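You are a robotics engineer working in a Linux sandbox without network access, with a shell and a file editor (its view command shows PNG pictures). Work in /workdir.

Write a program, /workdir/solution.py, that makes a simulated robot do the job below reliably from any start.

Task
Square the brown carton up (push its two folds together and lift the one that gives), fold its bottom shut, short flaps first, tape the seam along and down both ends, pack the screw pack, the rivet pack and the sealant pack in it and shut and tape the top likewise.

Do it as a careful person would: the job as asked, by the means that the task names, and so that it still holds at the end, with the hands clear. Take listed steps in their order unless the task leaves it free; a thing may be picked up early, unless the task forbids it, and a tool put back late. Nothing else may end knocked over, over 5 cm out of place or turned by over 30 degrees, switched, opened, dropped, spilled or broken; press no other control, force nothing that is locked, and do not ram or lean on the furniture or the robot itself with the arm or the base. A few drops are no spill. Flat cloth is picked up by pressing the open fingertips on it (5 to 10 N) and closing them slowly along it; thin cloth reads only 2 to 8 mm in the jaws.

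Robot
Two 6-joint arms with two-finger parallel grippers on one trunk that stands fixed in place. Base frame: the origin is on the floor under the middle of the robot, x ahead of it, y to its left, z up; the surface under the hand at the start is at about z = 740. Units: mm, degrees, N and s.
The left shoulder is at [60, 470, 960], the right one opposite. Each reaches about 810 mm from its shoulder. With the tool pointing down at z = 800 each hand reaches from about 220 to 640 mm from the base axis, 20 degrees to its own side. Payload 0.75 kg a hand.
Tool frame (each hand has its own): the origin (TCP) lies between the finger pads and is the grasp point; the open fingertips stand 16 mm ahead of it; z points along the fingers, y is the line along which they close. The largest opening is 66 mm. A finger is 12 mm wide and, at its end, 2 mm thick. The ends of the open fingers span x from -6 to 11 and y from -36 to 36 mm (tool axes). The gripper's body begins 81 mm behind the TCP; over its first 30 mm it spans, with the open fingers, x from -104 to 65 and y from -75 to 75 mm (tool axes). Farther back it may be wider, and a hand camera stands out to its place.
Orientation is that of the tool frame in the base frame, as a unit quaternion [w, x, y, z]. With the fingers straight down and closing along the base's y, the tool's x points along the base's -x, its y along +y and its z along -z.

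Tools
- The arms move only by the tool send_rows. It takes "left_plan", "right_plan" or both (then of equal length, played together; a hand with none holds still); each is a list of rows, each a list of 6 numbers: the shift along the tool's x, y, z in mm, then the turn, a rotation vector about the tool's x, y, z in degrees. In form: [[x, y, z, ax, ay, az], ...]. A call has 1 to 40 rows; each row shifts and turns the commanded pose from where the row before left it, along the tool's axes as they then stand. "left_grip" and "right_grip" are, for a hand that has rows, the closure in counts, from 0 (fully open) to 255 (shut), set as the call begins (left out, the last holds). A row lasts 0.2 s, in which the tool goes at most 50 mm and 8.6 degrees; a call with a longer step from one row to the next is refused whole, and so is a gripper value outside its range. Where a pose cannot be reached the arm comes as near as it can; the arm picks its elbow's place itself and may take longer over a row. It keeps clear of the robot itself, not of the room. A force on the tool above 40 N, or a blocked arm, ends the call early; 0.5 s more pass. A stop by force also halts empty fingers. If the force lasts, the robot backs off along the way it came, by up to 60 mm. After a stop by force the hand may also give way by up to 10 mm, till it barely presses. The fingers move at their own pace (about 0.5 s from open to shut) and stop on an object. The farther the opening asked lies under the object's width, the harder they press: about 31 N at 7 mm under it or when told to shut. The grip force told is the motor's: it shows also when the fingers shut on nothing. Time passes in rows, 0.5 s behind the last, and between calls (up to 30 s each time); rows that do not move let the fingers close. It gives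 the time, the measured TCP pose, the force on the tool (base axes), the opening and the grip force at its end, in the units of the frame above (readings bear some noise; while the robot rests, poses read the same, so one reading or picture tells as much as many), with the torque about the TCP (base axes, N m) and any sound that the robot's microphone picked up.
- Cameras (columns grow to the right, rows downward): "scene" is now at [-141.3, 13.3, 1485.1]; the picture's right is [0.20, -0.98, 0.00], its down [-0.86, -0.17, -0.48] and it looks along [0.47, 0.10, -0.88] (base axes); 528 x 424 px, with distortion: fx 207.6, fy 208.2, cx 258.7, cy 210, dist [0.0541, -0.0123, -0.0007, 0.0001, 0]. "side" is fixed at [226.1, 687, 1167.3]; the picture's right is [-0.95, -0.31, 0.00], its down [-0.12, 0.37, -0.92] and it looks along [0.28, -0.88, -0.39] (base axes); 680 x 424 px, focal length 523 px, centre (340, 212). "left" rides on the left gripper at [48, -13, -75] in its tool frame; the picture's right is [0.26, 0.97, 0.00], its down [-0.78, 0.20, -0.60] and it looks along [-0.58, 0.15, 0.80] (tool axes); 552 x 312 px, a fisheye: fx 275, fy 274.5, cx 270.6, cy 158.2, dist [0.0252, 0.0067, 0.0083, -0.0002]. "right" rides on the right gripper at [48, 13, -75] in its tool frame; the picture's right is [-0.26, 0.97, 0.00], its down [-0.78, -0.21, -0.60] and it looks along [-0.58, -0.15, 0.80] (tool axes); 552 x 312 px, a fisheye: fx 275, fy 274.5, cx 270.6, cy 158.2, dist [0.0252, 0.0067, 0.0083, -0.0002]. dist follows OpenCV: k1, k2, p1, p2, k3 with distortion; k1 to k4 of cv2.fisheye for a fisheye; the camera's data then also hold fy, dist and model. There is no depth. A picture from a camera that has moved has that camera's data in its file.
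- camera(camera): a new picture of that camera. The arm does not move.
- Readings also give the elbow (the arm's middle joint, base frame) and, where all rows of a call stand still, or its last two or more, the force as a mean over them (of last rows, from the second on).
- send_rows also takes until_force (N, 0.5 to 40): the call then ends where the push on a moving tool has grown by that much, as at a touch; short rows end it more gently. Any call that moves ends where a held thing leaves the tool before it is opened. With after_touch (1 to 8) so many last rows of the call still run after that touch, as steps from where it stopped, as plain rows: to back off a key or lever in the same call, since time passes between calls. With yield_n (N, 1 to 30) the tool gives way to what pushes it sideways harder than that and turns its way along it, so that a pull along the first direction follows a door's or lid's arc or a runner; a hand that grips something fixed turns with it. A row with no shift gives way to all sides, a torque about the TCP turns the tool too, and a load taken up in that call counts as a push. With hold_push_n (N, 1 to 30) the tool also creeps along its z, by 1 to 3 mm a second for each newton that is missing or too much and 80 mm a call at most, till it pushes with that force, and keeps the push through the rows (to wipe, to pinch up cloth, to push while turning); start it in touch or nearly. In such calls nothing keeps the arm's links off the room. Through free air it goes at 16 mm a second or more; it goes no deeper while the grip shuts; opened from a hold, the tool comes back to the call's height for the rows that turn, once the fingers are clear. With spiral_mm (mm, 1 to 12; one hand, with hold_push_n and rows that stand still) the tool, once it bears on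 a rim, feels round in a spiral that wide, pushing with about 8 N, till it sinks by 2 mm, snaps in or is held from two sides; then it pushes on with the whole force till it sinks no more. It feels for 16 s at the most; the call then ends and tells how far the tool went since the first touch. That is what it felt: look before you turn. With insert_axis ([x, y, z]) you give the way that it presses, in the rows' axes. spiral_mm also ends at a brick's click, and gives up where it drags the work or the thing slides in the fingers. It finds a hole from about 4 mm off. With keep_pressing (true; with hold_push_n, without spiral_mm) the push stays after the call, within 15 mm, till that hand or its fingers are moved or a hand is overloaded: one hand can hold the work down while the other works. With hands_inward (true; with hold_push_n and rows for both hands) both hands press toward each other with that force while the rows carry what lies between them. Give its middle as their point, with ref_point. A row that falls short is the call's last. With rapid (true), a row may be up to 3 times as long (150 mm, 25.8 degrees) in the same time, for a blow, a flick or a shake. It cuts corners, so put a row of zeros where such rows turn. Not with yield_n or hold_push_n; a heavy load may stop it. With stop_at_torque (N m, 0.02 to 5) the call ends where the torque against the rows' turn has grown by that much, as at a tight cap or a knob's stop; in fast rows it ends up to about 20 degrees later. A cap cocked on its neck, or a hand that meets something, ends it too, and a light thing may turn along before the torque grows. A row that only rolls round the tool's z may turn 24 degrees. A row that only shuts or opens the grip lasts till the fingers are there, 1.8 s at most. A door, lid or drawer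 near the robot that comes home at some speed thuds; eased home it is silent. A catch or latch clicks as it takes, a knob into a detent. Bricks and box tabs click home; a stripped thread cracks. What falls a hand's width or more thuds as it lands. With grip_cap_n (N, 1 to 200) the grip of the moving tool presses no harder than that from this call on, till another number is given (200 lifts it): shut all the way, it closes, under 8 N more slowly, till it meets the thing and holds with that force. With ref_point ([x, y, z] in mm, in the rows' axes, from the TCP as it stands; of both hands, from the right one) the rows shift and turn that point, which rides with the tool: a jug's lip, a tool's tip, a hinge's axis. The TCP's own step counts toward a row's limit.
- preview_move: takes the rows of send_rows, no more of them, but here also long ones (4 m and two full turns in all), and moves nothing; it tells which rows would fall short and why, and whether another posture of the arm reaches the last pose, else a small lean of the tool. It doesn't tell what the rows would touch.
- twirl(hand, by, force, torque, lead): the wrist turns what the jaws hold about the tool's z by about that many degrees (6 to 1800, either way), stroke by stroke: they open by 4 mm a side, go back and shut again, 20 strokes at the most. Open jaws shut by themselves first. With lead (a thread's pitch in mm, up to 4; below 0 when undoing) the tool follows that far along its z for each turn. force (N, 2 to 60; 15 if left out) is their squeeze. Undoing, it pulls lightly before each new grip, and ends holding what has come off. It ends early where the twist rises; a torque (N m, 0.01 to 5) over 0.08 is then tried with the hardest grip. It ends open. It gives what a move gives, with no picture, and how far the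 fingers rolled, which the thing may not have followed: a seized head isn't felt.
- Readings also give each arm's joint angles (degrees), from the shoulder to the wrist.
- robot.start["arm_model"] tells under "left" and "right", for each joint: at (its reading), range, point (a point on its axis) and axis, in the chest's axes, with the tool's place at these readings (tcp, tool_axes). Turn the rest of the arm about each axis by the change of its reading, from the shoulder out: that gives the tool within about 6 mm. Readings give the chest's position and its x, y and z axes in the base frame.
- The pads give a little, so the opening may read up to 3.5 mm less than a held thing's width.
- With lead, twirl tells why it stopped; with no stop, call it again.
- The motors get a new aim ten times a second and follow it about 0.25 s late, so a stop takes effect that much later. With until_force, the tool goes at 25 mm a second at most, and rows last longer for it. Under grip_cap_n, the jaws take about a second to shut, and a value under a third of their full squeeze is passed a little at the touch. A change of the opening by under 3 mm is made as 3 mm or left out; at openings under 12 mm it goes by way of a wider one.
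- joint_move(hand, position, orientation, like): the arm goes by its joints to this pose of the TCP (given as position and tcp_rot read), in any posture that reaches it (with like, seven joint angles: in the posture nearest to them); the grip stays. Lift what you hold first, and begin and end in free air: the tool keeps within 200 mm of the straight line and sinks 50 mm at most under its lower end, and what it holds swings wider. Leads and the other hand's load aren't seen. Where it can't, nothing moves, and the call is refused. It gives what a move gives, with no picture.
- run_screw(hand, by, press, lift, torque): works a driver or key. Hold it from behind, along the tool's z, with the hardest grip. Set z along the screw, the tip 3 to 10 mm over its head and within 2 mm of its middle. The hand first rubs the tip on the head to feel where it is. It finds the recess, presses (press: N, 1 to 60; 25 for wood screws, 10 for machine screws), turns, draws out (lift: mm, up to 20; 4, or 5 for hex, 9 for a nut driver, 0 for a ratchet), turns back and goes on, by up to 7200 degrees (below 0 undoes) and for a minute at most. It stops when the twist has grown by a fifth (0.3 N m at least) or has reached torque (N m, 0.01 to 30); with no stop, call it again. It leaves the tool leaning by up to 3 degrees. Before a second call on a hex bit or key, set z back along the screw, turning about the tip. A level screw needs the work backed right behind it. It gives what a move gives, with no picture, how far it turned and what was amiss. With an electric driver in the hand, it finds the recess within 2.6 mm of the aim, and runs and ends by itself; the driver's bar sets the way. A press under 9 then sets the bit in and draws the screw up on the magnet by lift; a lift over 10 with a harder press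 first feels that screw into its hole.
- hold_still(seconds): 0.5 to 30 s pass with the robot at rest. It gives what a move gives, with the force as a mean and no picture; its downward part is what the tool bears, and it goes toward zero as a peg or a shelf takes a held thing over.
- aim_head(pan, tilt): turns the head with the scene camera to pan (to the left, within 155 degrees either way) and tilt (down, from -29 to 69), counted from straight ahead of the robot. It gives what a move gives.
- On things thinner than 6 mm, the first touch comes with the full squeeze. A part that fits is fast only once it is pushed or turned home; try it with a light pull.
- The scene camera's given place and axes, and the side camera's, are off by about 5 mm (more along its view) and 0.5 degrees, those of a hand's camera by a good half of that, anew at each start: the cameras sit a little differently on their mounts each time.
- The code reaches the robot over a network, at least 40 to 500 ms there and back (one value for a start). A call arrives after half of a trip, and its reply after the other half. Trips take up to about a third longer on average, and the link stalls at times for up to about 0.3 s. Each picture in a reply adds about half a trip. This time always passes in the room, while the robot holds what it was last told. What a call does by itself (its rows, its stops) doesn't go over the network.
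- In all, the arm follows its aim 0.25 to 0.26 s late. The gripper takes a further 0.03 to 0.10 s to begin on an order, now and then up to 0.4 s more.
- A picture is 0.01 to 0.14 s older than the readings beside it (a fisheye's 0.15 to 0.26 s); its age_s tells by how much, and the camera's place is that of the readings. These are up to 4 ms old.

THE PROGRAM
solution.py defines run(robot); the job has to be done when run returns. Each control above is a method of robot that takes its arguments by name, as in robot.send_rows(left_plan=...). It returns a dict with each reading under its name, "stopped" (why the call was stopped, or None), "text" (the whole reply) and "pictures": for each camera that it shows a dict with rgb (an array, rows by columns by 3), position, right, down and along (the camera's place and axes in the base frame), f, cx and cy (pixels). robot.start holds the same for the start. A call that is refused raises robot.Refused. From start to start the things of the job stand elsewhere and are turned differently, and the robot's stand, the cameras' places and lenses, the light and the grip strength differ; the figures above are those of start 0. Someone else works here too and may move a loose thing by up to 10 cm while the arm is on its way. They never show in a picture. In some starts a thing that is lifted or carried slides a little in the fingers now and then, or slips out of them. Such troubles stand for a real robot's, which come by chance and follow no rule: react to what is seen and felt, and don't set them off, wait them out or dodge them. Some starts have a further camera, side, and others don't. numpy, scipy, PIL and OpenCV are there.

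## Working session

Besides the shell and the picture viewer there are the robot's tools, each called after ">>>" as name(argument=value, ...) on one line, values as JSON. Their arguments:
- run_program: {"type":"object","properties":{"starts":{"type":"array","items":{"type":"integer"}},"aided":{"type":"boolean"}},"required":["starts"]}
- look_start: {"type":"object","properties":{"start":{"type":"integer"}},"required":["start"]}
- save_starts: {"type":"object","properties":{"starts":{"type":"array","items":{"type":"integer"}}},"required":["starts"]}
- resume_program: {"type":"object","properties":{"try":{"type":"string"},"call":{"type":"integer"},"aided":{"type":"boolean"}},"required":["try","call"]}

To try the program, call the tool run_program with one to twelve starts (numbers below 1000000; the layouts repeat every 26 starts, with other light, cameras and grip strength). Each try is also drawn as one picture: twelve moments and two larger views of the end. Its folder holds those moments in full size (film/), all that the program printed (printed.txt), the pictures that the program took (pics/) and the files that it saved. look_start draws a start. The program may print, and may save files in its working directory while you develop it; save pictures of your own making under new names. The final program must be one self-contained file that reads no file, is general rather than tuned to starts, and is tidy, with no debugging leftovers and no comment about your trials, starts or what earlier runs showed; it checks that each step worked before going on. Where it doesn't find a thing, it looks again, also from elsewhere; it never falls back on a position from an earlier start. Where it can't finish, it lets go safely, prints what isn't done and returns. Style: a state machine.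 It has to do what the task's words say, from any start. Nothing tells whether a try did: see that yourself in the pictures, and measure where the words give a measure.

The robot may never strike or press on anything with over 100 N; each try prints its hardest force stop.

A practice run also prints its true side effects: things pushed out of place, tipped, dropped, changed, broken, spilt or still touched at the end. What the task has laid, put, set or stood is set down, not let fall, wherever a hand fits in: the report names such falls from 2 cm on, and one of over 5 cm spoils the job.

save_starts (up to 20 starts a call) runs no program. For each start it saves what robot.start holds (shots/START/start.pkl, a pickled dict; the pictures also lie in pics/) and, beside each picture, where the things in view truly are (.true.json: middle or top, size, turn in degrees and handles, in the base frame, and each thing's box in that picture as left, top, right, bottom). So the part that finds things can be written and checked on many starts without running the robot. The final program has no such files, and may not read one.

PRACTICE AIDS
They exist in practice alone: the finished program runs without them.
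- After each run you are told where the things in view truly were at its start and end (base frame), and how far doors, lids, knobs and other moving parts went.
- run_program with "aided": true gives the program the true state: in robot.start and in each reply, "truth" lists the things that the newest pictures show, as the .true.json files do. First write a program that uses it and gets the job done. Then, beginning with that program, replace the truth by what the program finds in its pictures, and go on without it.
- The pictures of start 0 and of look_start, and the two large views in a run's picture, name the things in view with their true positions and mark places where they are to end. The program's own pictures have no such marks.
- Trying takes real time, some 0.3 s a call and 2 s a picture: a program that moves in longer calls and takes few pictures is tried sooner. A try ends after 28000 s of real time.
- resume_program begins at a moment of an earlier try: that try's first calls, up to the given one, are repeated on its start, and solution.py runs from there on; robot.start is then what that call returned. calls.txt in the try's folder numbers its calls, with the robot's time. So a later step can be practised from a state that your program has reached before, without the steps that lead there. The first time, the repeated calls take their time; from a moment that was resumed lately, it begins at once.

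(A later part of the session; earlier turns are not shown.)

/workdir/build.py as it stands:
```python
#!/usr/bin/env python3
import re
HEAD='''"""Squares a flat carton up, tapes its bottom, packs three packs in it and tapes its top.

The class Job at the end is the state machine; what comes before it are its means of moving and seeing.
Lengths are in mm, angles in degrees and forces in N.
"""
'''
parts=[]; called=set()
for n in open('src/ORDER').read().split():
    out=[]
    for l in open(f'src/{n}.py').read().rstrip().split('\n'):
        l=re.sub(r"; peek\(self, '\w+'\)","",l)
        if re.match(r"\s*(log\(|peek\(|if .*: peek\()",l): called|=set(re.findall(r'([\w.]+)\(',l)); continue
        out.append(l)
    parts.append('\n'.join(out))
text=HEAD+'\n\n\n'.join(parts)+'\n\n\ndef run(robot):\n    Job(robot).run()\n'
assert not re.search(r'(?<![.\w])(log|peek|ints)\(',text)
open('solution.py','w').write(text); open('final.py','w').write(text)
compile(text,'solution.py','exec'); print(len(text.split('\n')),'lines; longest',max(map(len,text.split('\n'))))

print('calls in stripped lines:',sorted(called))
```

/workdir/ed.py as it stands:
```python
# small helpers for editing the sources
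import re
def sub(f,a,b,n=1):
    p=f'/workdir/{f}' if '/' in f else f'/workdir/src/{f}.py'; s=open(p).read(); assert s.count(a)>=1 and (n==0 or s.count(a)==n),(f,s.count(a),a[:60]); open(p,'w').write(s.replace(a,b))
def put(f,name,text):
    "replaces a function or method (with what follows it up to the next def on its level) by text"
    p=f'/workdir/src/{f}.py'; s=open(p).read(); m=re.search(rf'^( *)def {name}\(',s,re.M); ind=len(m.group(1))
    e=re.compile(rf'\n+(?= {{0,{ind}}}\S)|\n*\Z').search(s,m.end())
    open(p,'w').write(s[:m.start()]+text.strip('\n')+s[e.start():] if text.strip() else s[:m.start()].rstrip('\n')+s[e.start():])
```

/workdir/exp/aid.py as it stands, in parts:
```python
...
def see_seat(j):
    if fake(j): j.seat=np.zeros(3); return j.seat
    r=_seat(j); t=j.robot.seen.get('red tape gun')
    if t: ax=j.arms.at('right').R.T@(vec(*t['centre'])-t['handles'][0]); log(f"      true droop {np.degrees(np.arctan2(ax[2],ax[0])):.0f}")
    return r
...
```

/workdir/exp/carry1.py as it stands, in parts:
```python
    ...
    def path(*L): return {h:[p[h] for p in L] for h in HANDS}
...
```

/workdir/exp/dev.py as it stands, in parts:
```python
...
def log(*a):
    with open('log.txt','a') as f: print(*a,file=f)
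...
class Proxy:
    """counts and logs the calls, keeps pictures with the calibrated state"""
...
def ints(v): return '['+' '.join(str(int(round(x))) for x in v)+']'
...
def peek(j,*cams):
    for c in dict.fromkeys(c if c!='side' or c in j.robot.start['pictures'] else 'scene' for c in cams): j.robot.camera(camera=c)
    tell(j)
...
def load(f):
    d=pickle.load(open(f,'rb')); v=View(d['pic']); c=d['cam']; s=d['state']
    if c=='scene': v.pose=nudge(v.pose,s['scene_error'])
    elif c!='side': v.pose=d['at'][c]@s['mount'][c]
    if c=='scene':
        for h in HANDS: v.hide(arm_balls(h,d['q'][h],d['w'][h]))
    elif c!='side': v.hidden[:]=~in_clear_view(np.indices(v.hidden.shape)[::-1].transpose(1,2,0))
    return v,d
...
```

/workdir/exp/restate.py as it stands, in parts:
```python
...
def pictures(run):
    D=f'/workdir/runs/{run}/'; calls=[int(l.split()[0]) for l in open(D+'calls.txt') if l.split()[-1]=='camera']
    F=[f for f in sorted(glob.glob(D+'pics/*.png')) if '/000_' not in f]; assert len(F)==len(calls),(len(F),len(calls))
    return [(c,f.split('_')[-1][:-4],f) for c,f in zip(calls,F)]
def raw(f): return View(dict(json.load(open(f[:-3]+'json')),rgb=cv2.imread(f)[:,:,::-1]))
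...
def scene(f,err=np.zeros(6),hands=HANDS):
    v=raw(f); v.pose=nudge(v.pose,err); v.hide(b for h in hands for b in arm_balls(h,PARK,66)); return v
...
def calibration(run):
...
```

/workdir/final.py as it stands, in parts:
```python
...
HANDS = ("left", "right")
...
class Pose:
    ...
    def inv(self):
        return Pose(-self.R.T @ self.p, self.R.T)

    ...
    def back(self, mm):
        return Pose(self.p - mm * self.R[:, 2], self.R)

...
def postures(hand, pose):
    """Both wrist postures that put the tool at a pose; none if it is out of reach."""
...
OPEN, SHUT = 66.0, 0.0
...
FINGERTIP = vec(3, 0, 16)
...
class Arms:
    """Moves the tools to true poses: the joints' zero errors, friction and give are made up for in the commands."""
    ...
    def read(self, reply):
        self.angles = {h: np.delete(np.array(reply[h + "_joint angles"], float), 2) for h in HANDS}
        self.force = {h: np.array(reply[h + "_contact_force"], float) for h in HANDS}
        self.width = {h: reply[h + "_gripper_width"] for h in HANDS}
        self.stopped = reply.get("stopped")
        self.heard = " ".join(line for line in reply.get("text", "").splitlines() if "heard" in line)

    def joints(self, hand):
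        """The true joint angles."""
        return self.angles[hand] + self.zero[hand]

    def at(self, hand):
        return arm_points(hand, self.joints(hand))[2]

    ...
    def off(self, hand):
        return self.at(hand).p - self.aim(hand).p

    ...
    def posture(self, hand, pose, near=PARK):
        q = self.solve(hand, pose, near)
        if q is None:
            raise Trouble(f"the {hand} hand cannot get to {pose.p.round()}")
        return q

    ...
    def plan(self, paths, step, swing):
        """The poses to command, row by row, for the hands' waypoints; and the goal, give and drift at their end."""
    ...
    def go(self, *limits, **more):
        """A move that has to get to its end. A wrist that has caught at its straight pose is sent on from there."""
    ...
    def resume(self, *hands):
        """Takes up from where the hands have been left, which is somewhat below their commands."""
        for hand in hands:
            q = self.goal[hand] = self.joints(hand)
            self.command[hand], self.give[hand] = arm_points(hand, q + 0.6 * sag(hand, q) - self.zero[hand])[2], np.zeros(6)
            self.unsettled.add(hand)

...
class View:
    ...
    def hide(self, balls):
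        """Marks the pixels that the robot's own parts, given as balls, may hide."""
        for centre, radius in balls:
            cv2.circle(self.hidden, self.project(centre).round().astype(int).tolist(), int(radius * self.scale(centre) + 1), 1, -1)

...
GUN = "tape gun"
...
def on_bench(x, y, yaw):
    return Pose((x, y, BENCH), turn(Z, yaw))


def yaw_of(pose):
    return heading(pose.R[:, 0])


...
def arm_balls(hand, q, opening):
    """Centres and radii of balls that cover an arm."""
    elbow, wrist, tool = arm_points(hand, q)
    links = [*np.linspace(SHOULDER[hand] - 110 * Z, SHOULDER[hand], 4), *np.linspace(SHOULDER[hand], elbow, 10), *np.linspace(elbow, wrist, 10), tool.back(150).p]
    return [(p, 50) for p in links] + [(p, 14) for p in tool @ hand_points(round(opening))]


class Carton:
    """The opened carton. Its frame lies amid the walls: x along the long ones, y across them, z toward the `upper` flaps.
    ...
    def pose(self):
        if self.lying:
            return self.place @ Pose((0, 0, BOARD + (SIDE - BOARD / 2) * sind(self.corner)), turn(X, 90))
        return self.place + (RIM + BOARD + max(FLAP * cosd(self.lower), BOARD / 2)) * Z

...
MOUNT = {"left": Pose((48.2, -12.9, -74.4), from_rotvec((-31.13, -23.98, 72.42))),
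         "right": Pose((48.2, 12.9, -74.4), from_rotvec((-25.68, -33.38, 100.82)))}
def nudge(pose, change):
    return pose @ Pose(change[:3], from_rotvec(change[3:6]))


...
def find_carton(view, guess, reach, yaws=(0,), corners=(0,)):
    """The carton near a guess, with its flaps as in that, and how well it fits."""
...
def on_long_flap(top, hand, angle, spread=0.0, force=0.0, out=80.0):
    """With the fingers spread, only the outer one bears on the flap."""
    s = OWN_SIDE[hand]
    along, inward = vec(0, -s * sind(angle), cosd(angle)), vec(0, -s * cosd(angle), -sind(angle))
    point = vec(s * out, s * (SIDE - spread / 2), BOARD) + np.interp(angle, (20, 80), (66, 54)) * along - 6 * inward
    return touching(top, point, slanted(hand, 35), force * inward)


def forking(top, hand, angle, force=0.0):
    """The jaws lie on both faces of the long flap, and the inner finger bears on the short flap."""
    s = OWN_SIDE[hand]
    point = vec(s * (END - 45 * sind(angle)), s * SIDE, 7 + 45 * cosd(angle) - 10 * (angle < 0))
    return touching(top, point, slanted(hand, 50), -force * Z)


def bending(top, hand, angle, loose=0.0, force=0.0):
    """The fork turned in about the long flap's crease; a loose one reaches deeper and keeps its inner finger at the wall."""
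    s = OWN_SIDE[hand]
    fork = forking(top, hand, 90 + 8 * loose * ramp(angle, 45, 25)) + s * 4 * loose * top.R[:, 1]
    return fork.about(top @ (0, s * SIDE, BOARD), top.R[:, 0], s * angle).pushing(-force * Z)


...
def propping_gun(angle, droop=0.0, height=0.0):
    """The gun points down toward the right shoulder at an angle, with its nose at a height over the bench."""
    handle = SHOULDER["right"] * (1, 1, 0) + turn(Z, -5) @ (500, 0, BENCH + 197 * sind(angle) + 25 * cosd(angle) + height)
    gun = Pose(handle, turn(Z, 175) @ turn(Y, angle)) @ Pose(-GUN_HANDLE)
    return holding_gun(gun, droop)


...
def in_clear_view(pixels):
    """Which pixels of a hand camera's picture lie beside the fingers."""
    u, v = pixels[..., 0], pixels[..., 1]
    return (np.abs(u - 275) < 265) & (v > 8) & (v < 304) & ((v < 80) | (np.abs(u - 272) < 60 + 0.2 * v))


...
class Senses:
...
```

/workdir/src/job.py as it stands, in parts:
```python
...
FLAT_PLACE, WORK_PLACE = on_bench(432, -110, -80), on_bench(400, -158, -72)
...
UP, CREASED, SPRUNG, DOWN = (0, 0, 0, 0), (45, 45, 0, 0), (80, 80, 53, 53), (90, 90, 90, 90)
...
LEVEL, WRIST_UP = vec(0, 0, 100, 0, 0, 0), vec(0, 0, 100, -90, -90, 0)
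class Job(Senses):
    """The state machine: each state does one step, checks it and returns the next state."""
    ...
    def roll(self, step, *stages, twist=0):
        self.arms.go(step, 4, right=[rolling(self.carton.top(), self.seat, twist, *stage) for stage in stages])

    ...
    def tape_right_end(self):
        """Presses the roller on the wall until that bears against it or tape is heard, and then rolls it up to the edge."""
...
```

```bash
cd /workdir && cat > exp/ff.py <<'X'
# fast-forward: the first moves of a state are only planned, and its first pictures come from a clean run
import sys; sys.path.insert(0,'/workdir/exp')
from aid import *
import restate
def pic(run,n): return glob.glob(f'/workdir/runs/{run}/pics/{n:03d}_*.png')[0]
def start(robot,run,call,**state):
    S=dict(restate.calibration(run)); P=dev.Proxy(robot); j=Job(P); P.job=j; P.n=call
    j.arms.zero=S.pop('zero'); j.__dict__.update(S,calibrated=True,**state); j.arms.resume(*HANDS); j.arms.unsettled=set(); return j
def forward(j,run,moves,pics=()):
    real_move,real_look,left,pics=Arms.move,Senses.look,[moves],list(pics); S=restate.calibration(run)
    def done():
        if not left[0] and not pics: Arms.move,Senses.look=real_move,real_look; j.arms.read(j.robot.start); log('-- now for real')
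    def move(a,step=35.,swing=7.,grip=None,squeeze=0,wait=0,trim=None,**paths):
        a.trim=trim or {}; lines,ends=a.plan({h:p if isinstance(p,list) else [p] for h,p in paths.items()},step,swing); a.opening.update(grip or {})
        for h in lines: a.command[h]=lines[h][-1]
        for s,e in zip((a.goal,a.give,a.drift),ends): s.update(e)
        for h in lines: a.angles[h]=a.goal[h]-a.zero[h]
        left[0]-=1; assert left[0]>=0; done(); return True
    def look(s,c):
        f=pic(run,pics.pop(0)); assert c in f,(c,f)
        if c=='scene':
            v=restate.raw(f); v.pose=nudge(v.pose,s.scene_error); v.hide(b for h in HANDS for b in arm_balls(h,s.arms.joints(h),40))
        else:
            v=restate.raw(f); s.arms.angles[c]=min(postures(c,v.pose@MOUNT[c].inv()),key=lambda q:np.abs(q-s.arms.angles[c]).sum())
            v.pose=s.arms.at(c)@s.mount[c]; v.hidden[:]=~in_clear_view(np.dstack(np.indices(v.hidden.shape)[::-1]))
        done(); return v
    Arms.move,Senses.look=move,look
def say(j,t,*c):
    arms,top=j.arms,j.carton.top()
    log('>>',t,'w',ints(arms.width.values()),'off',*[ints(top.R.T@arms.off(h)) for h in HANDS],'tips',*[ints(top.inv()@(arms.at(h)@FINGERTIP)) for h in HANDS],'F',*[ints(top.R.T@arms.force[h]) for h in HANDS]); peek(j,*c) if c else 0
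def at319(robot):
    "call 167: the right fork has been eased back to its loose pose"
    run='136_start319'; j=start(robot,run,167,carton=Carton(WORK_PLACE,upper=CREASED)); arms=j.arms
    j.carton=find_carton(restate.scene(pic(run,191),j.scene_error,()),j.carton,40,(-4,0,4),(0,))[0]; top=j.carton.top()
    forward(j,run,5)
    arms.go(20, grip={h: 48 for h in HANDS}, **{h: [arms.posture(h, forking(top, h, -10).back(40)), forking(top, h, -10)] for h in HANDS})
    arms.go(8, **{h: [forking(top, h, 50), forking(top, h, 75, 3), forking(top, h, 98, 5)] for h in HANDS})
    arms.go(swing=3, grip={h: 16 for h in HANDS}, **{h: [bending(top, h, a, 1, 5) for a in (12, 25, 45)] for h in HANDS})
    arms.go(swing=3, grip={h: SHUT for h in HANDS}, wait=2, **{h: [bending(top, h, a, force=4) for a in (45, 52)] for h in HANDS})
    arms.go(swing=4,right=bending(top,'right',35)+6*Z)
    return j,arms,top
def at312(robot):
    "call 211: the gun is seated for the first taping"
    run='136_start312'; j=start(robot,run,211,carton=Carton(WORK_PLACE,upper=DOWN)); arms=j.arms
    n=[int(os.path.basename(f)[:3]) for c,h,f in restate.pictures(run) if h=='scene' and c<200][-2]
    v=restate.scene(pic(run,n),j.scene_error,('right',)); v.hide(arm_balls('left',arms.joints('left'),66))
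    j.carton=find_carton(v,j.carton,40,(-4,0,4),(0,))[0]; top=j.carton.top()
    forward(j,run,4,[245])
    arms.go(7,left=[on_long_flap(top,'left',a,OPEN,f) for a,f in((80,9),(90,15))])
    prop=lambda *st: arms.go(25,6,right=[arms.posture("right",propping_gun(*s),LEVEL) for s in st])
    prop((48,0)); prop((60,0)); prop((75,0,30),(90,0,140)); arms.opening.update(left=OPEN,right=SHUT)
    j.see_seat(); j.handle_width=arms.width['right']; j.gun_home=on_bench(474,-537,-5)+29*Z; j.things[GUN]=j.gun_home
    return j,arms,top
X
cat > solution.py <<'X'
import sys; sys.path.insert(0,'/workdir/exp')
from ff import *
def run(robot):
    if robot.start['clock']<400:
        j,arms,top=at319(robot); loose=bending(top,'right',35)+6*Z
        say(j,'loose','scene','right')
        arms.go(grip=dict(right=16),wait=1); say(j,'open','scene','right')
        arms.go(15,right=[loose.back(45),loose.back(85)]); say(j,'back','scene','right')
        arms.go(grip=dict(right=SHUT),wait=3); say(j,'shut','scene','right')
    else:
        j,arms,top=at312(robot); say(j,'start','scene'); roll=Job.roll
        def r(s,*a,**k): roll(s,*a,**k); say(s,str(a[1:]),'scene','right')
        Job.roll=r; j.tape_right_end()
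X
python3 - <<'X'
import sys,os; sys.path.insert(0,'/workdir/exp'); os.makedirs('/tmp/dry',exist_ok=True); os.chdir('/tmp/dry'); open('log.txt','w')
from ff import *
class R:
    Refused=KeyError; start=pickle.load(open('/workdir/shots/75/start.pkl' if os.path.exists('/workdir/shots/75') else '/workdir/shots/23/start.pkl','rb'))
j,a,t=at319(R()); print(ints([*t.p,yaw_of(t)]))
j,a,t=at312(R()); print(ints([*t.p,yaw_of(t)]),j.seat)
X
```

```text
errors [0.2 0.3 0.2 0.2 0.4 0.2 0.2 0.2 0.2 0.4 0.3 0.2]
[407 -169 923 -71]
errors [0.2 0.2 0.2 0.2 0.2 0.2 0.2 0.3 0.3 0.3 0.3 0.2]
[404 -168 923 -77] [-36.   0.   0.]
/workdir/src/senses.py:130: RuntimeWarning: Mean of empty slice.
  log("      seat", seat, covered(seat).mean())
numpy/_core/_methods.py:144: RuntimeWarning: invalid value encountered in divide
  ret = ret.dtype.type(ret / rcount)
/workdir/src/senses.py:131: RuntimeWarning: Mean of empty slice.
  if covered(seat).mean() < 0.6:
```

>>> resume_program(try="136_start319", call=167, aided=true)

```text
start 319: the program ran to its end; ended at 349 s after 11 calls; force stops 0; side effects: parcel left bottom is still touched; parcel front bottom is still touched; parcel screws is still touched; parcel rivets is still touched; parcel sealant is still touched; picture: runs/137_start319/film.png
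truly, at the start (base frame, mm): screw pack middle [332.0, -5.0, 760.0], turned -50.0 degrees; brown carton inside top [393.0, -226.0, 828.0], turned -87.0 degrees; rivet pack middle [457.0, 118.0, 758.0], turned -74.0 degrees; sealant pack middle [535.0, 8.0, 757.0], turned -88.0 degrees; brown carton back wall middle [446.0, -393.0, 752.0], turned to 178.0 degrees (shut 90.0, open 0.0); brown carton back bottom flap middle [352.0, -398.0, 752.0], turned to 0.0 degrees (shut 90.0, open 0.0); brown carton front bottom flap middle [344.0, -228.0, 742.0], turned to 0.0 degrees (shut 90.0, open 0.0); brown carton left wall middle [436.0, -189.0, 749.0], turned to 2.0 degrees (shut 90.0, open 0.0); brown carton left bottom flap middle [346.0, -193.0, 749.0], turned to 0.0 degrees (shut 90.0, open 0.0); brown carton right wall middle [448.0, -429.0, 745.0], turned to 2.0 degrees (shut 90.0, open 0.0); brown carton right bottom flap middle [358.0, -433.0, 745.0], turned to -0.0 degrees (shut 90.0, open 0.0); brown carton back top flap middle [540.0, -389.0, 752.0], turned to 0.0 degrees (shut 90.0, open 0.0); brown carton front top flap middle [531.0, -219.0, 742.0], turned to 0.0 degrees (shut 90.0, open 0.0); brown carton left top flap middle [526.0, -184.0, 749.0], turned to 0.0 degrees (shut 90.0, open 0.0); brown carton right top flap middle [538.0, -424.0, 745.0], turned to -0.0 degrees (shut 90.0, open 0.0); red tape gun middle [505.0, -610.0, 769.0], turned -8.0 degrees
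truly, at the end (base frame, mm): brown carton middle [325.0, -199.0, 878.0], turned -75.0 degrees; screw pack middle [80.0, -87.0, 853.0], turned -91.0 degrees; brown carton inside top [408.0, -176.0, 922.0], turned -75.0 degrees; rivet pack middle [81.0, 3.0, 851.0], turned -91.0 degrees; sealant pack middle [78.0, 93.0, 850.0], turned -92.0 degrees; brown carton left bottom flap middle [388.0, -101.0, 925.0], turned to 87.7 degrees (shut 90.0, open 0.0); brown carton front bottom flap middle [352.0, -191.0, 961.0], turned to 41.6 degrees (shut 90.0, open 0.0); brown carton left wall middle [378.0, -59.0, 876.0], turned to 89.5 degrees (shut 90.0, open 0.0); brown carton right bottom flap middle [429.0, -253.0, 928.0], turned to 86.1 degrees (shut 90.0, open 0.0); brown carton right wall middle [440.0, -295.0, 879.0], turned to 89.5 degrees (shut 90.0, open 0.0); brown carton back bottom flap middle [478.0, -159.0, 969.0], turned to 19.8 degrees (shut 90.0, open 0.0); brown carton left top flap middle [378.0, -60.0, 786.0], turned to -0.3 degrees (shut 90.0, open 0.0); brown carton front top flap middle [326.0, -200.0, 784.0], turned to 1.1 degrees (shut 90.0, open 0.0); brown carton back wall middle [493.0, -156.0, 878.0], turned to 90.5 degrees (shut 90.0, open 0.0); brown carton right top flap middle [440.0, -296.0, 789.0], turned to 0.4 degrees (shut 90.0, open 0.0); brown carton back top flap middle [493.0, -157.0, 784.0], turned to -0.2 degrees (shut 90.0, open 0.0)
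truly, parts that move: brown carton back wall turns from 90 (shut) to 0 (open) degrees: 178 at the start, 89 to 178 on the way, 90.5 at the end; brown carton back bottom flap turns from 90 (shut) to 0 (open) degrees: 0 at the start, -8.3 to 42.8 on the way, 19.8 at the end; brown carton front bottom flap turns from 90 (shut) to 0 (open) degrees: 0 at the start, -0.5 to 42.1 on the way, 41.6 at the end; brown carton left wall turns from 90 (shut) to 0 (open) degrees: 2 at the start, 2 to 91 on the way, 89.5 at the end; brown carton left bottom flap turns from 90 (shut) to 0 (open) degrees: 0 at the start, 0 to 101.2 on the way, 87.7 at the end; brown carton right wall turns from 90 (shut) to 0 (open) degrees: 2 at the start, 2 to 91 on the way, 89.5 at the end; brown carton right bottom flap turns from 90 (shut) to 0 (open) degrees: -0 at the start, -0.4 to 108.4 on the way, 86.1 at the end; brown carton back top flap turns from 90 (shut) to 0 (open) degrees: 0 at the start, -0.9 to 0.8 on the way, -0.2 at the end
```

>>> resume_program(try="136_start312", call=211, aided=true)

```text
start 312: the program ran to its end; ended at 442 s after 22 calls; force stops 0; side effects: parcel back bottom is still touched; parcel front bottom is still touched; parcel gun is still touched; parcel screws is still touched; parcel rivets is still touched; parcel sealant is still touched; picture: runs/138_start312/film.png
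truly, at the start (base frame, mm): brown carton middle [480.0, -120.0, 742.0], turned -119.0 degrees; screw pack middle [335.0, 146.0, 760.0], turned -3.0 degrees; brown carton inside top [441.0, -99.0, 828.0], turned -119.0 degrees; rivet pack middle [428.0, 231.0, 758.0], turned -87.0 degrees; sealant pack middle [552.0, 128.0, 757.0], turned -63.0 degrees; brown carton back bottom flap middle [316.0, -225.0, 752.0], turned to 0.0 degrees (shut 90.0, open 0.0); brown carton front bottom flap middle [398.0, -75.0, 742.0], turned to 0.0 degrees (shut 90.0, open 0.0); brown carton back wall middle [399.0, -269.0, 752.0], turned to 178.0 degrees (shut 90.0, open 0.0); brown carton left bottom flap middle [418.0, -46.0, 749.0], turned to 0.0 degrees (shut 90.0, open 0.0); brown carton left wall middle [497.0, -89.0, 749.0], turned to 2.0 degrees (shut 90.0, open 0.0); brown carton back top flap middle [481.0, -314.0, 752.0], turned to 0.0 degrees (shut 90.0, open 0.0); brown carton front top flap middle [562.0, -165.0, 742.0], turned to 0.0 degrees (shut 90.0, open 0.0); brown carton left top flap middle [576.0, -132.0, 749.0], turned to 0.0 degrees (shut 90.0, open 0.0)
truly, at the end (base frame, mm): brown carton middle [325.0, -187.0, 876.0], turned -76.0 degrees; screw pack middle [82.0, -89.0, 853.0], turned -90.0 degrees; brown carton inside top [410.0, -167.0, 921.0], turned -76.0 degrees; rivet pack middle [89.0, 1.0, 851.0], turned -90.0 degrees; sealant pack middle [82.0, 91.0, 850.0], turned -90.0 degrees; brown carton left bottom flap middle [392.0, -90.0, 923.0], turned to 90.0 degrees (shut 90.0, open 0.0); red tape gun middle [475.0, -424.0, 997.0], turned 104.0 degrees; brown carton left wall middle [381.0, -48.0, 876.0], turned to 90.3 degrees (shut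 90.0, open 0.0); brown carton front bottom flap middle [367.0, -177.0, 927.0], turned to 90.3 degrees (shut 90.0, open 0.0); brown carton back bottom flap middle [452.0, -156.0, 927.0], turned to 90.3 degrees (shut 90.0, open 0.0); brown carton back wall middle [494.0, -145.0, 876.0], turned to 89.7 degrees (shut 90.0, open 0.0); brown carton left top flap middle [381.0, -48.0, 787.0], turned to -0.1 degrees (shut 90.0, open 0.0); brown carton right bottom flap middle [428.0, -243.0, 923.0], turned to 90.0 degrees (shut 90.0, open 0.0); brown carton front top flap middle [325.0, -187.0, 783.0], turned to -0.4 degrees (shut 90.0, open 0.0); brown carton back top flap middle [493.0, -146.0, 783.0], turned to 1.6 degrees (shut 90.0, open 0.0); orange crew t-shirt middle [783.0, -502.0, 784.0], its own corners (two of the hem, then the upper outer ends) [[877.0, -494.0, 743.0], [773.0, -521.0, 742.0], [864.0, -373.0, 752.0], [852.0, -562.0, 741.0]], the middle of its top edge [673.0, -470.0, 744.0], 12% lying open
truly, parts that move: brown carton back bottom flap turns from 90 (shut) to 0 (open) degrees: 0 at the start, -7.9 to 90.3 on the way, 90.3 at the end; brown carton front bottom flap turns from 90 (shut) to 0 (open) degrees: 0 at the start, -0.7 to 90.3 on the way, 90.3 at the end; brown carton back wall turns from 90 (shut) to 0 (open) degrees: 178 at the start, 88 to 178 on the way, 89.7 at the end; brown carton left bottom flap turns from 90 (shut) to 0 (open) degrees: 0 at the start, 0 to 106.4 on the way, 90 at the end; brown carton left wall turns from 90 (shut) to 0 (open) degrees: 2 at the start, 2 to 92 on the way, 90.3 at the end; brown carton back top flap turns from 90 (shut) to 0 (open) degrees: 0 at the start, -1.2 to 2.1 on the way, 1.6 at the end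; brown carton front top flap turns from 90 (shut) to 0 (open) degrees: 0 at the start, -0.4 to 5.5 on the way, -0.4 at the end; brown carton left top flap turns from 90 (shut) to 0 (open) degrees: 0 at the start, -0.1 to 0 on the way, -0.1 at the end
```

```bash
cd /workdir; for r in 137_start319 138_start312; do grep -a ">>\|truth@\|heard\|seat" runs/$r/log.txt | cut -c1-210; done; python3 - <<'X'
import cv2,glob,numpy as np
F=sorted(glob.glob('runs/137_start319/p*_right.png'))[:3]; G=sorted(glob.glob('runs/137_start319/p*_scene.png'))[:3]
a=np.hstack([cv2.resize(cv2.imread(f),(460,260),interpolation=cv2.INTER_AREA) for f in F]); b=np.hstack([cv2.resize(cv2.imread(f)[125:215,170:330],(460,260),interpolation=cv2.INTER_CUBIC) for f in G])
cv2.imwrite('v/a.png',np.vstack([a,b]))
X
```

```text
>> loose w [5 3] off [4 9 4] [-3 -1 4] tips [-72 -74 10] [74 83 17] F [-3 0 4] [-2 -8 -1]
   truth@169: Kbf=33 [carton 328 -198 878 y-74 t90] fbf=42 lbf=88 lw=90 rbf=86 rw=90
>> open w [5 16] off [4 9 4] [-3 1 7] tips [-72 -75 10] [74 85 20] F [-4 0 4] [-1 -2 -1]
   truth@172: Kbf=20 [carton 327 -198 878 y-74 t90] fbf=42 lbf=88 lw=90 rbf=86 rw=90
>> back w [5 16] off [4 7 3] [-3 1 0] tips [-72 -76 9] [138 54 57] F [-3 0 4] [0 3 -3]
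   truth@175: Kbf=20 [carton 324 -199 878 y-75 t90] fbf=42 lbf=88 lw=90 rbf=86 rw=90
>> shut w [5 0] off [4 7 3] [-3 1 1] tips [-72 -76 9] [138 54 58] F [-3 0 4] [0 3 -2]
   truth@178: Kbf=20 [carton 325 -199 878 y-75 t90] fbf=42 lbf=88 lw=90 rbf=86 rw=90
      seat [-2.4 -1.5 -1.9  0.8  1. ] 0.9181346
>> start w [66 22] off [-3 -2 -2] [-4 3 -6] tips [-83 -1 8] [371 79 144] F [-2 -1 19] [0 1 -9]
   truth@212: Kbf=90 [carton 325 -187 876 y-76 t90] fbf=90 lbf=90 lw=90 [gun 563 -526 1028 y173 t87] rbf=90
>> ((196.1, 20, -30), (166.1, -41, -45)) w [66 22] off [-3 -2 -2] [-4 3 2] tips [-83 -1 8] [313 11 71] F [-3 -2 18] [0 2 -1]
   truth@215: Kbf=90 [carton 325 -187 876 y-76 t90] fbf=90 lbf=90 lw=90 [gun 483 -457 953 y103 t90] rbf=90
#216 t435 R[465 -447 994] e[3 4 1] a0 F[5 -4 -9] w22 g21 heard: rip
>> ((136.1, -41, -45, (-3, 0)),) w [66 22] off [-4 -2 -2] [-3 4 1] tips [-84 -1 7] [284 11 69] F [-3 -1 19] [5 4 -9]
   truth@218: Kbf=90 [carton 325 -187 876 y-76 t90] fbf=90 lbf=90 lw=90 [gun 476 -429 951 y103 t90] rbf=90
>> ((136.1, -41, -45, (-6.5, 0)),) w [66 22] off [-4 -2 -2] [-8 4 1] tips [-84 -1 7] [278 11 69] F [-3 -2 19] [6 4 -9]
   truth@221: Kbf=90 [carton 325 -187 876 y-76 t90] fbf=90 lbf=90 lw=90 [gun 476 -425 950 y104 t90] rbf=90
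>> ((136.1, -28, -45, (-6.5, 0)),) w [66 24] off [-4 -2 -2] [-12 3 -2] tips [-84 -1 7] [275 10 79] F [-3 -1 19] [4 2 -10]
   truth@224: Kbf=90 [carton 325 -187 876 y-76 t90] fbf=90 lbf=90 lw=90 [gun 473 -423 959 y104 t90] rbf=90
#225 t439 R[462 -438 1017] e[-1 12 -3] a2 F[1 -4 -10] w25 g21 heard: rip
>> ((136.1, -15, -45, (-6.5, 0)),) w [66 25] off [-4 -2 -2] [-12 2 -3] tips [-84 -1 7] [274 9 92] F [-3 -2 19] [4 0 -10]
   truth@227: Kbf=90 [carton 325 -187 876 y-76 t90] fbf=90 lbf=90 lw=90 [gun 473 -422 971 y104 t90] rbf=90
>> ((136.1, -2, -45, (-6.5, 0)),) w [66 26] off [-4 -2 -2] [-11 4 0] tips [-84 -1 7] [275 11 108] F [-3 0 20] [3 1 -10]
   truth@230: Kbf=90 [carton 325 -187 876 y-76 t90] fbf=90 lbf=90 lw=90 [gun 475 -422 987 y104 t90] rbf=90
>> ((136.1, np.float64(6.211714068541392), -45, (-6.5, 0)),) w [66 28] off [-4 -2 -2] [-8 4 2] tips [-84 -1 7] [278 11 119] F [-3 -1 19] [5 0 -10]
   truth@233: Kbf=90 [carton 325 -187 876 y-76 t90] fbf=90 lbf=90 lw=90 [gun 475 -424 997 y104 t90] rbf=90
```

View /workdir/v/a.png

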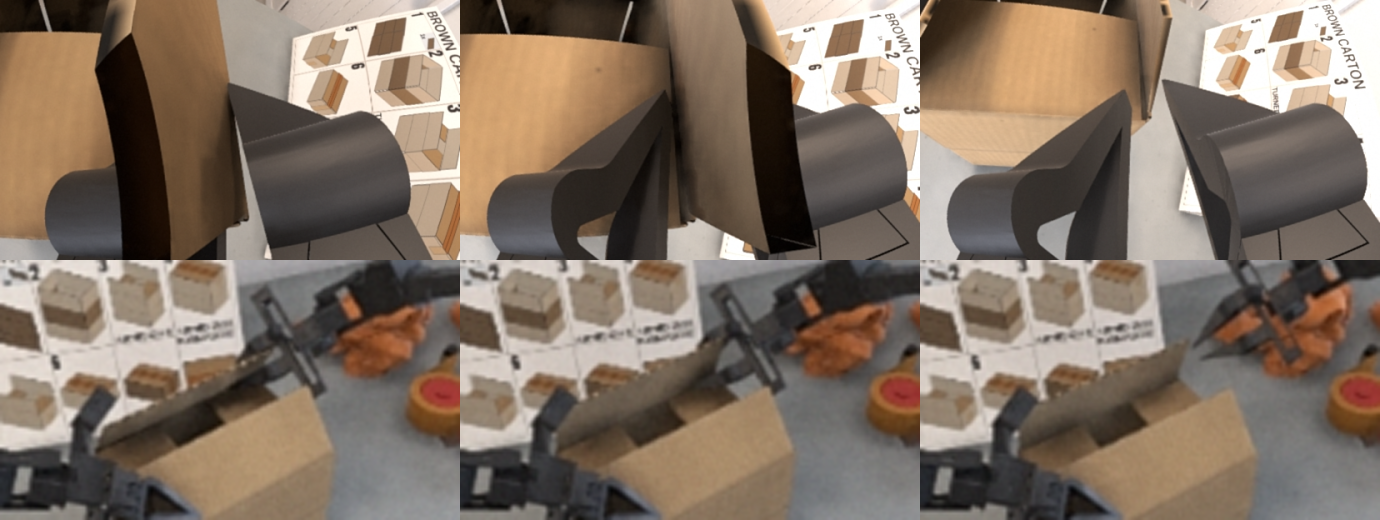

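```bash
cd /workdir && cat > exp/tapings.py <<'X'
# for each taping of clean runs: the lengths of the calls at the right end, and the picture of that end afterwards
import sys; sys.path.insert(0,'/workdir/exp')
from restate import *
def tapings(run):
    P=pictures(run); L=[l.split() for l in open(f'/workdir/runs/{run}/calls.txt')]; T={int(l[0]):float(l[1]) for l in L}; K={int(l[0]):l[-1] for l in L}; out=[]
    for k,(c,h,f) in enumerate(P):
        if h=='right' and P[k-1][1]=='right' and c-P[k-1][0]==5 and c+6 in K and all(K[c+i]=='send_rows' for i in range(1,7)):
            d=[]
            for i in range(c+1,c+18):
                d.append(T[i]-T[i-1])
                if d[-1]>7: break
            nxt=next((j for j in range(k+1,len(P)) if P[j][1]=='left'),None)
            out.append((c,f,d,P[nxt+1][2] if nxt and P[nxt+1][1]=='right' else None))
    return out
if __name__=='__main__':
    for d in sorted(sum([glob.glob(f'/workdir/runs/{r}_start*') for r in sys.argv[1:]],[])):
        run=os.path.basename(d); Z_=tapings(run)
        print(run[-3:],' | '.join(f"{c} "+' '.join(f'{x:.1f}' for x in d[2:-1])+f" r{os.path.basename(g)[:3] if g else '-'}" for c,f,d,g in Z_))
X
python3 exp/tapings.py 136; python3 exp/tapings.py 126 127 | grep "^272\|^285"
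```

```text
308 243 0.8 0.8 1.2 1.2 r316 | 422 0.8 1.2 1.3 1.0 r500
309 215 0.8 1.2 1.1 1.4 r382 | 483 0.9 1.1 1.2 1.1 r566
310 204 0.8 1.2 1.2 1.3 r281 | 384 0.8 1.2 1.2 1.2 r465
311 203 1.0 1.4 1.3 1.4 r282 | 381 1.0 1.4 1.3 1.2 r462
312 211 0.9 1.3 1.2 1.2 r292 | 283 1.0 3.0 4.9 1.3 1.4 2.6 3.8 1.4 1.4 0.2 r388 | 376 0.8 1.2 1.2 1.2 r465 | 564 0.7 1.2 1.2 1.2 r653 | 735 0.8 1.2 1.4 1.2 r826
313 202 1.0 1.6 1.4 1.2 r279 | 379 1.0 1.4 1.4 1.2 r460
314 215 0.9 1.4 1.5 1.2 r291 | 282 1.0 1.3 1.4 1.4 r361 | 464 1.0 1.4 1.4 1.2 r549
315 
316 211 1.0 1.5 1.4 1.4 r294 | 393 1.0 1.4 1.4 1.5 r476
317 223 0.8 1.3 1.3 1.2 0.9 r306 | 299 0.9 1.2 1.3 1.3 0.9 r376 | 479 0.9 1.2 1.5 1.2 r563 | 551 0.9 1.2 1.3 1.3 r636
318 218 0.9 1.3 1.2 1.1 r294 | 395 0.9 1.3 1.3 0.8 r476
319 
272 234 1.2 1.6 1.7 1.6 r318 | 417 1.2 1.6 1.6 1.6 r501 | 529 1.2 1.2 1.7 1.6 1.6 1.4 r619
285 195 0.9 0.9 1.3 1.3 1.2 r274 | 429 0.9 1.3 1.3 1.3 r509 | 519 0.9 1.3 1.3 1.3 r603
```

```bash
cd /workdir && ls && wc -l src/* && cat ed.py && cat build.py
```

```text
brief.py
build.py
ctx.sh
dry.py
ed.py
exp
final.py
final_103.py
final_107.py
final_114.py
final_126.py
final_135.py
final_136.py
gl.sh
half.py
heard.py
jerr.py
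last.sh
lg.sh
mont.py
pics
push.py
res.sh
roller.py
runs
shots
solution.py
src
src_bak10
src_bak11
src_bak12
src_bak13
src_bak14
src_bak15
src_bak16
src_bak17
src_bak18
src_bak19
src_bak20
src_bak7
src_bak8
src_bak9
start0
summ.py
touch.py
v
whole.py
      1 src/ORDER
      0 src/__pycache__
    218 src/arms.py
    141 src/base.py
    181 src/calib.py
    157 src/fit.py
    138 src/flaps.py
    602 src/job.py
    214 src/senses.py
    111 src/shapes.py
     85 src/view.py
   1848 totalwc: src/__pycache__: Is a directory
```

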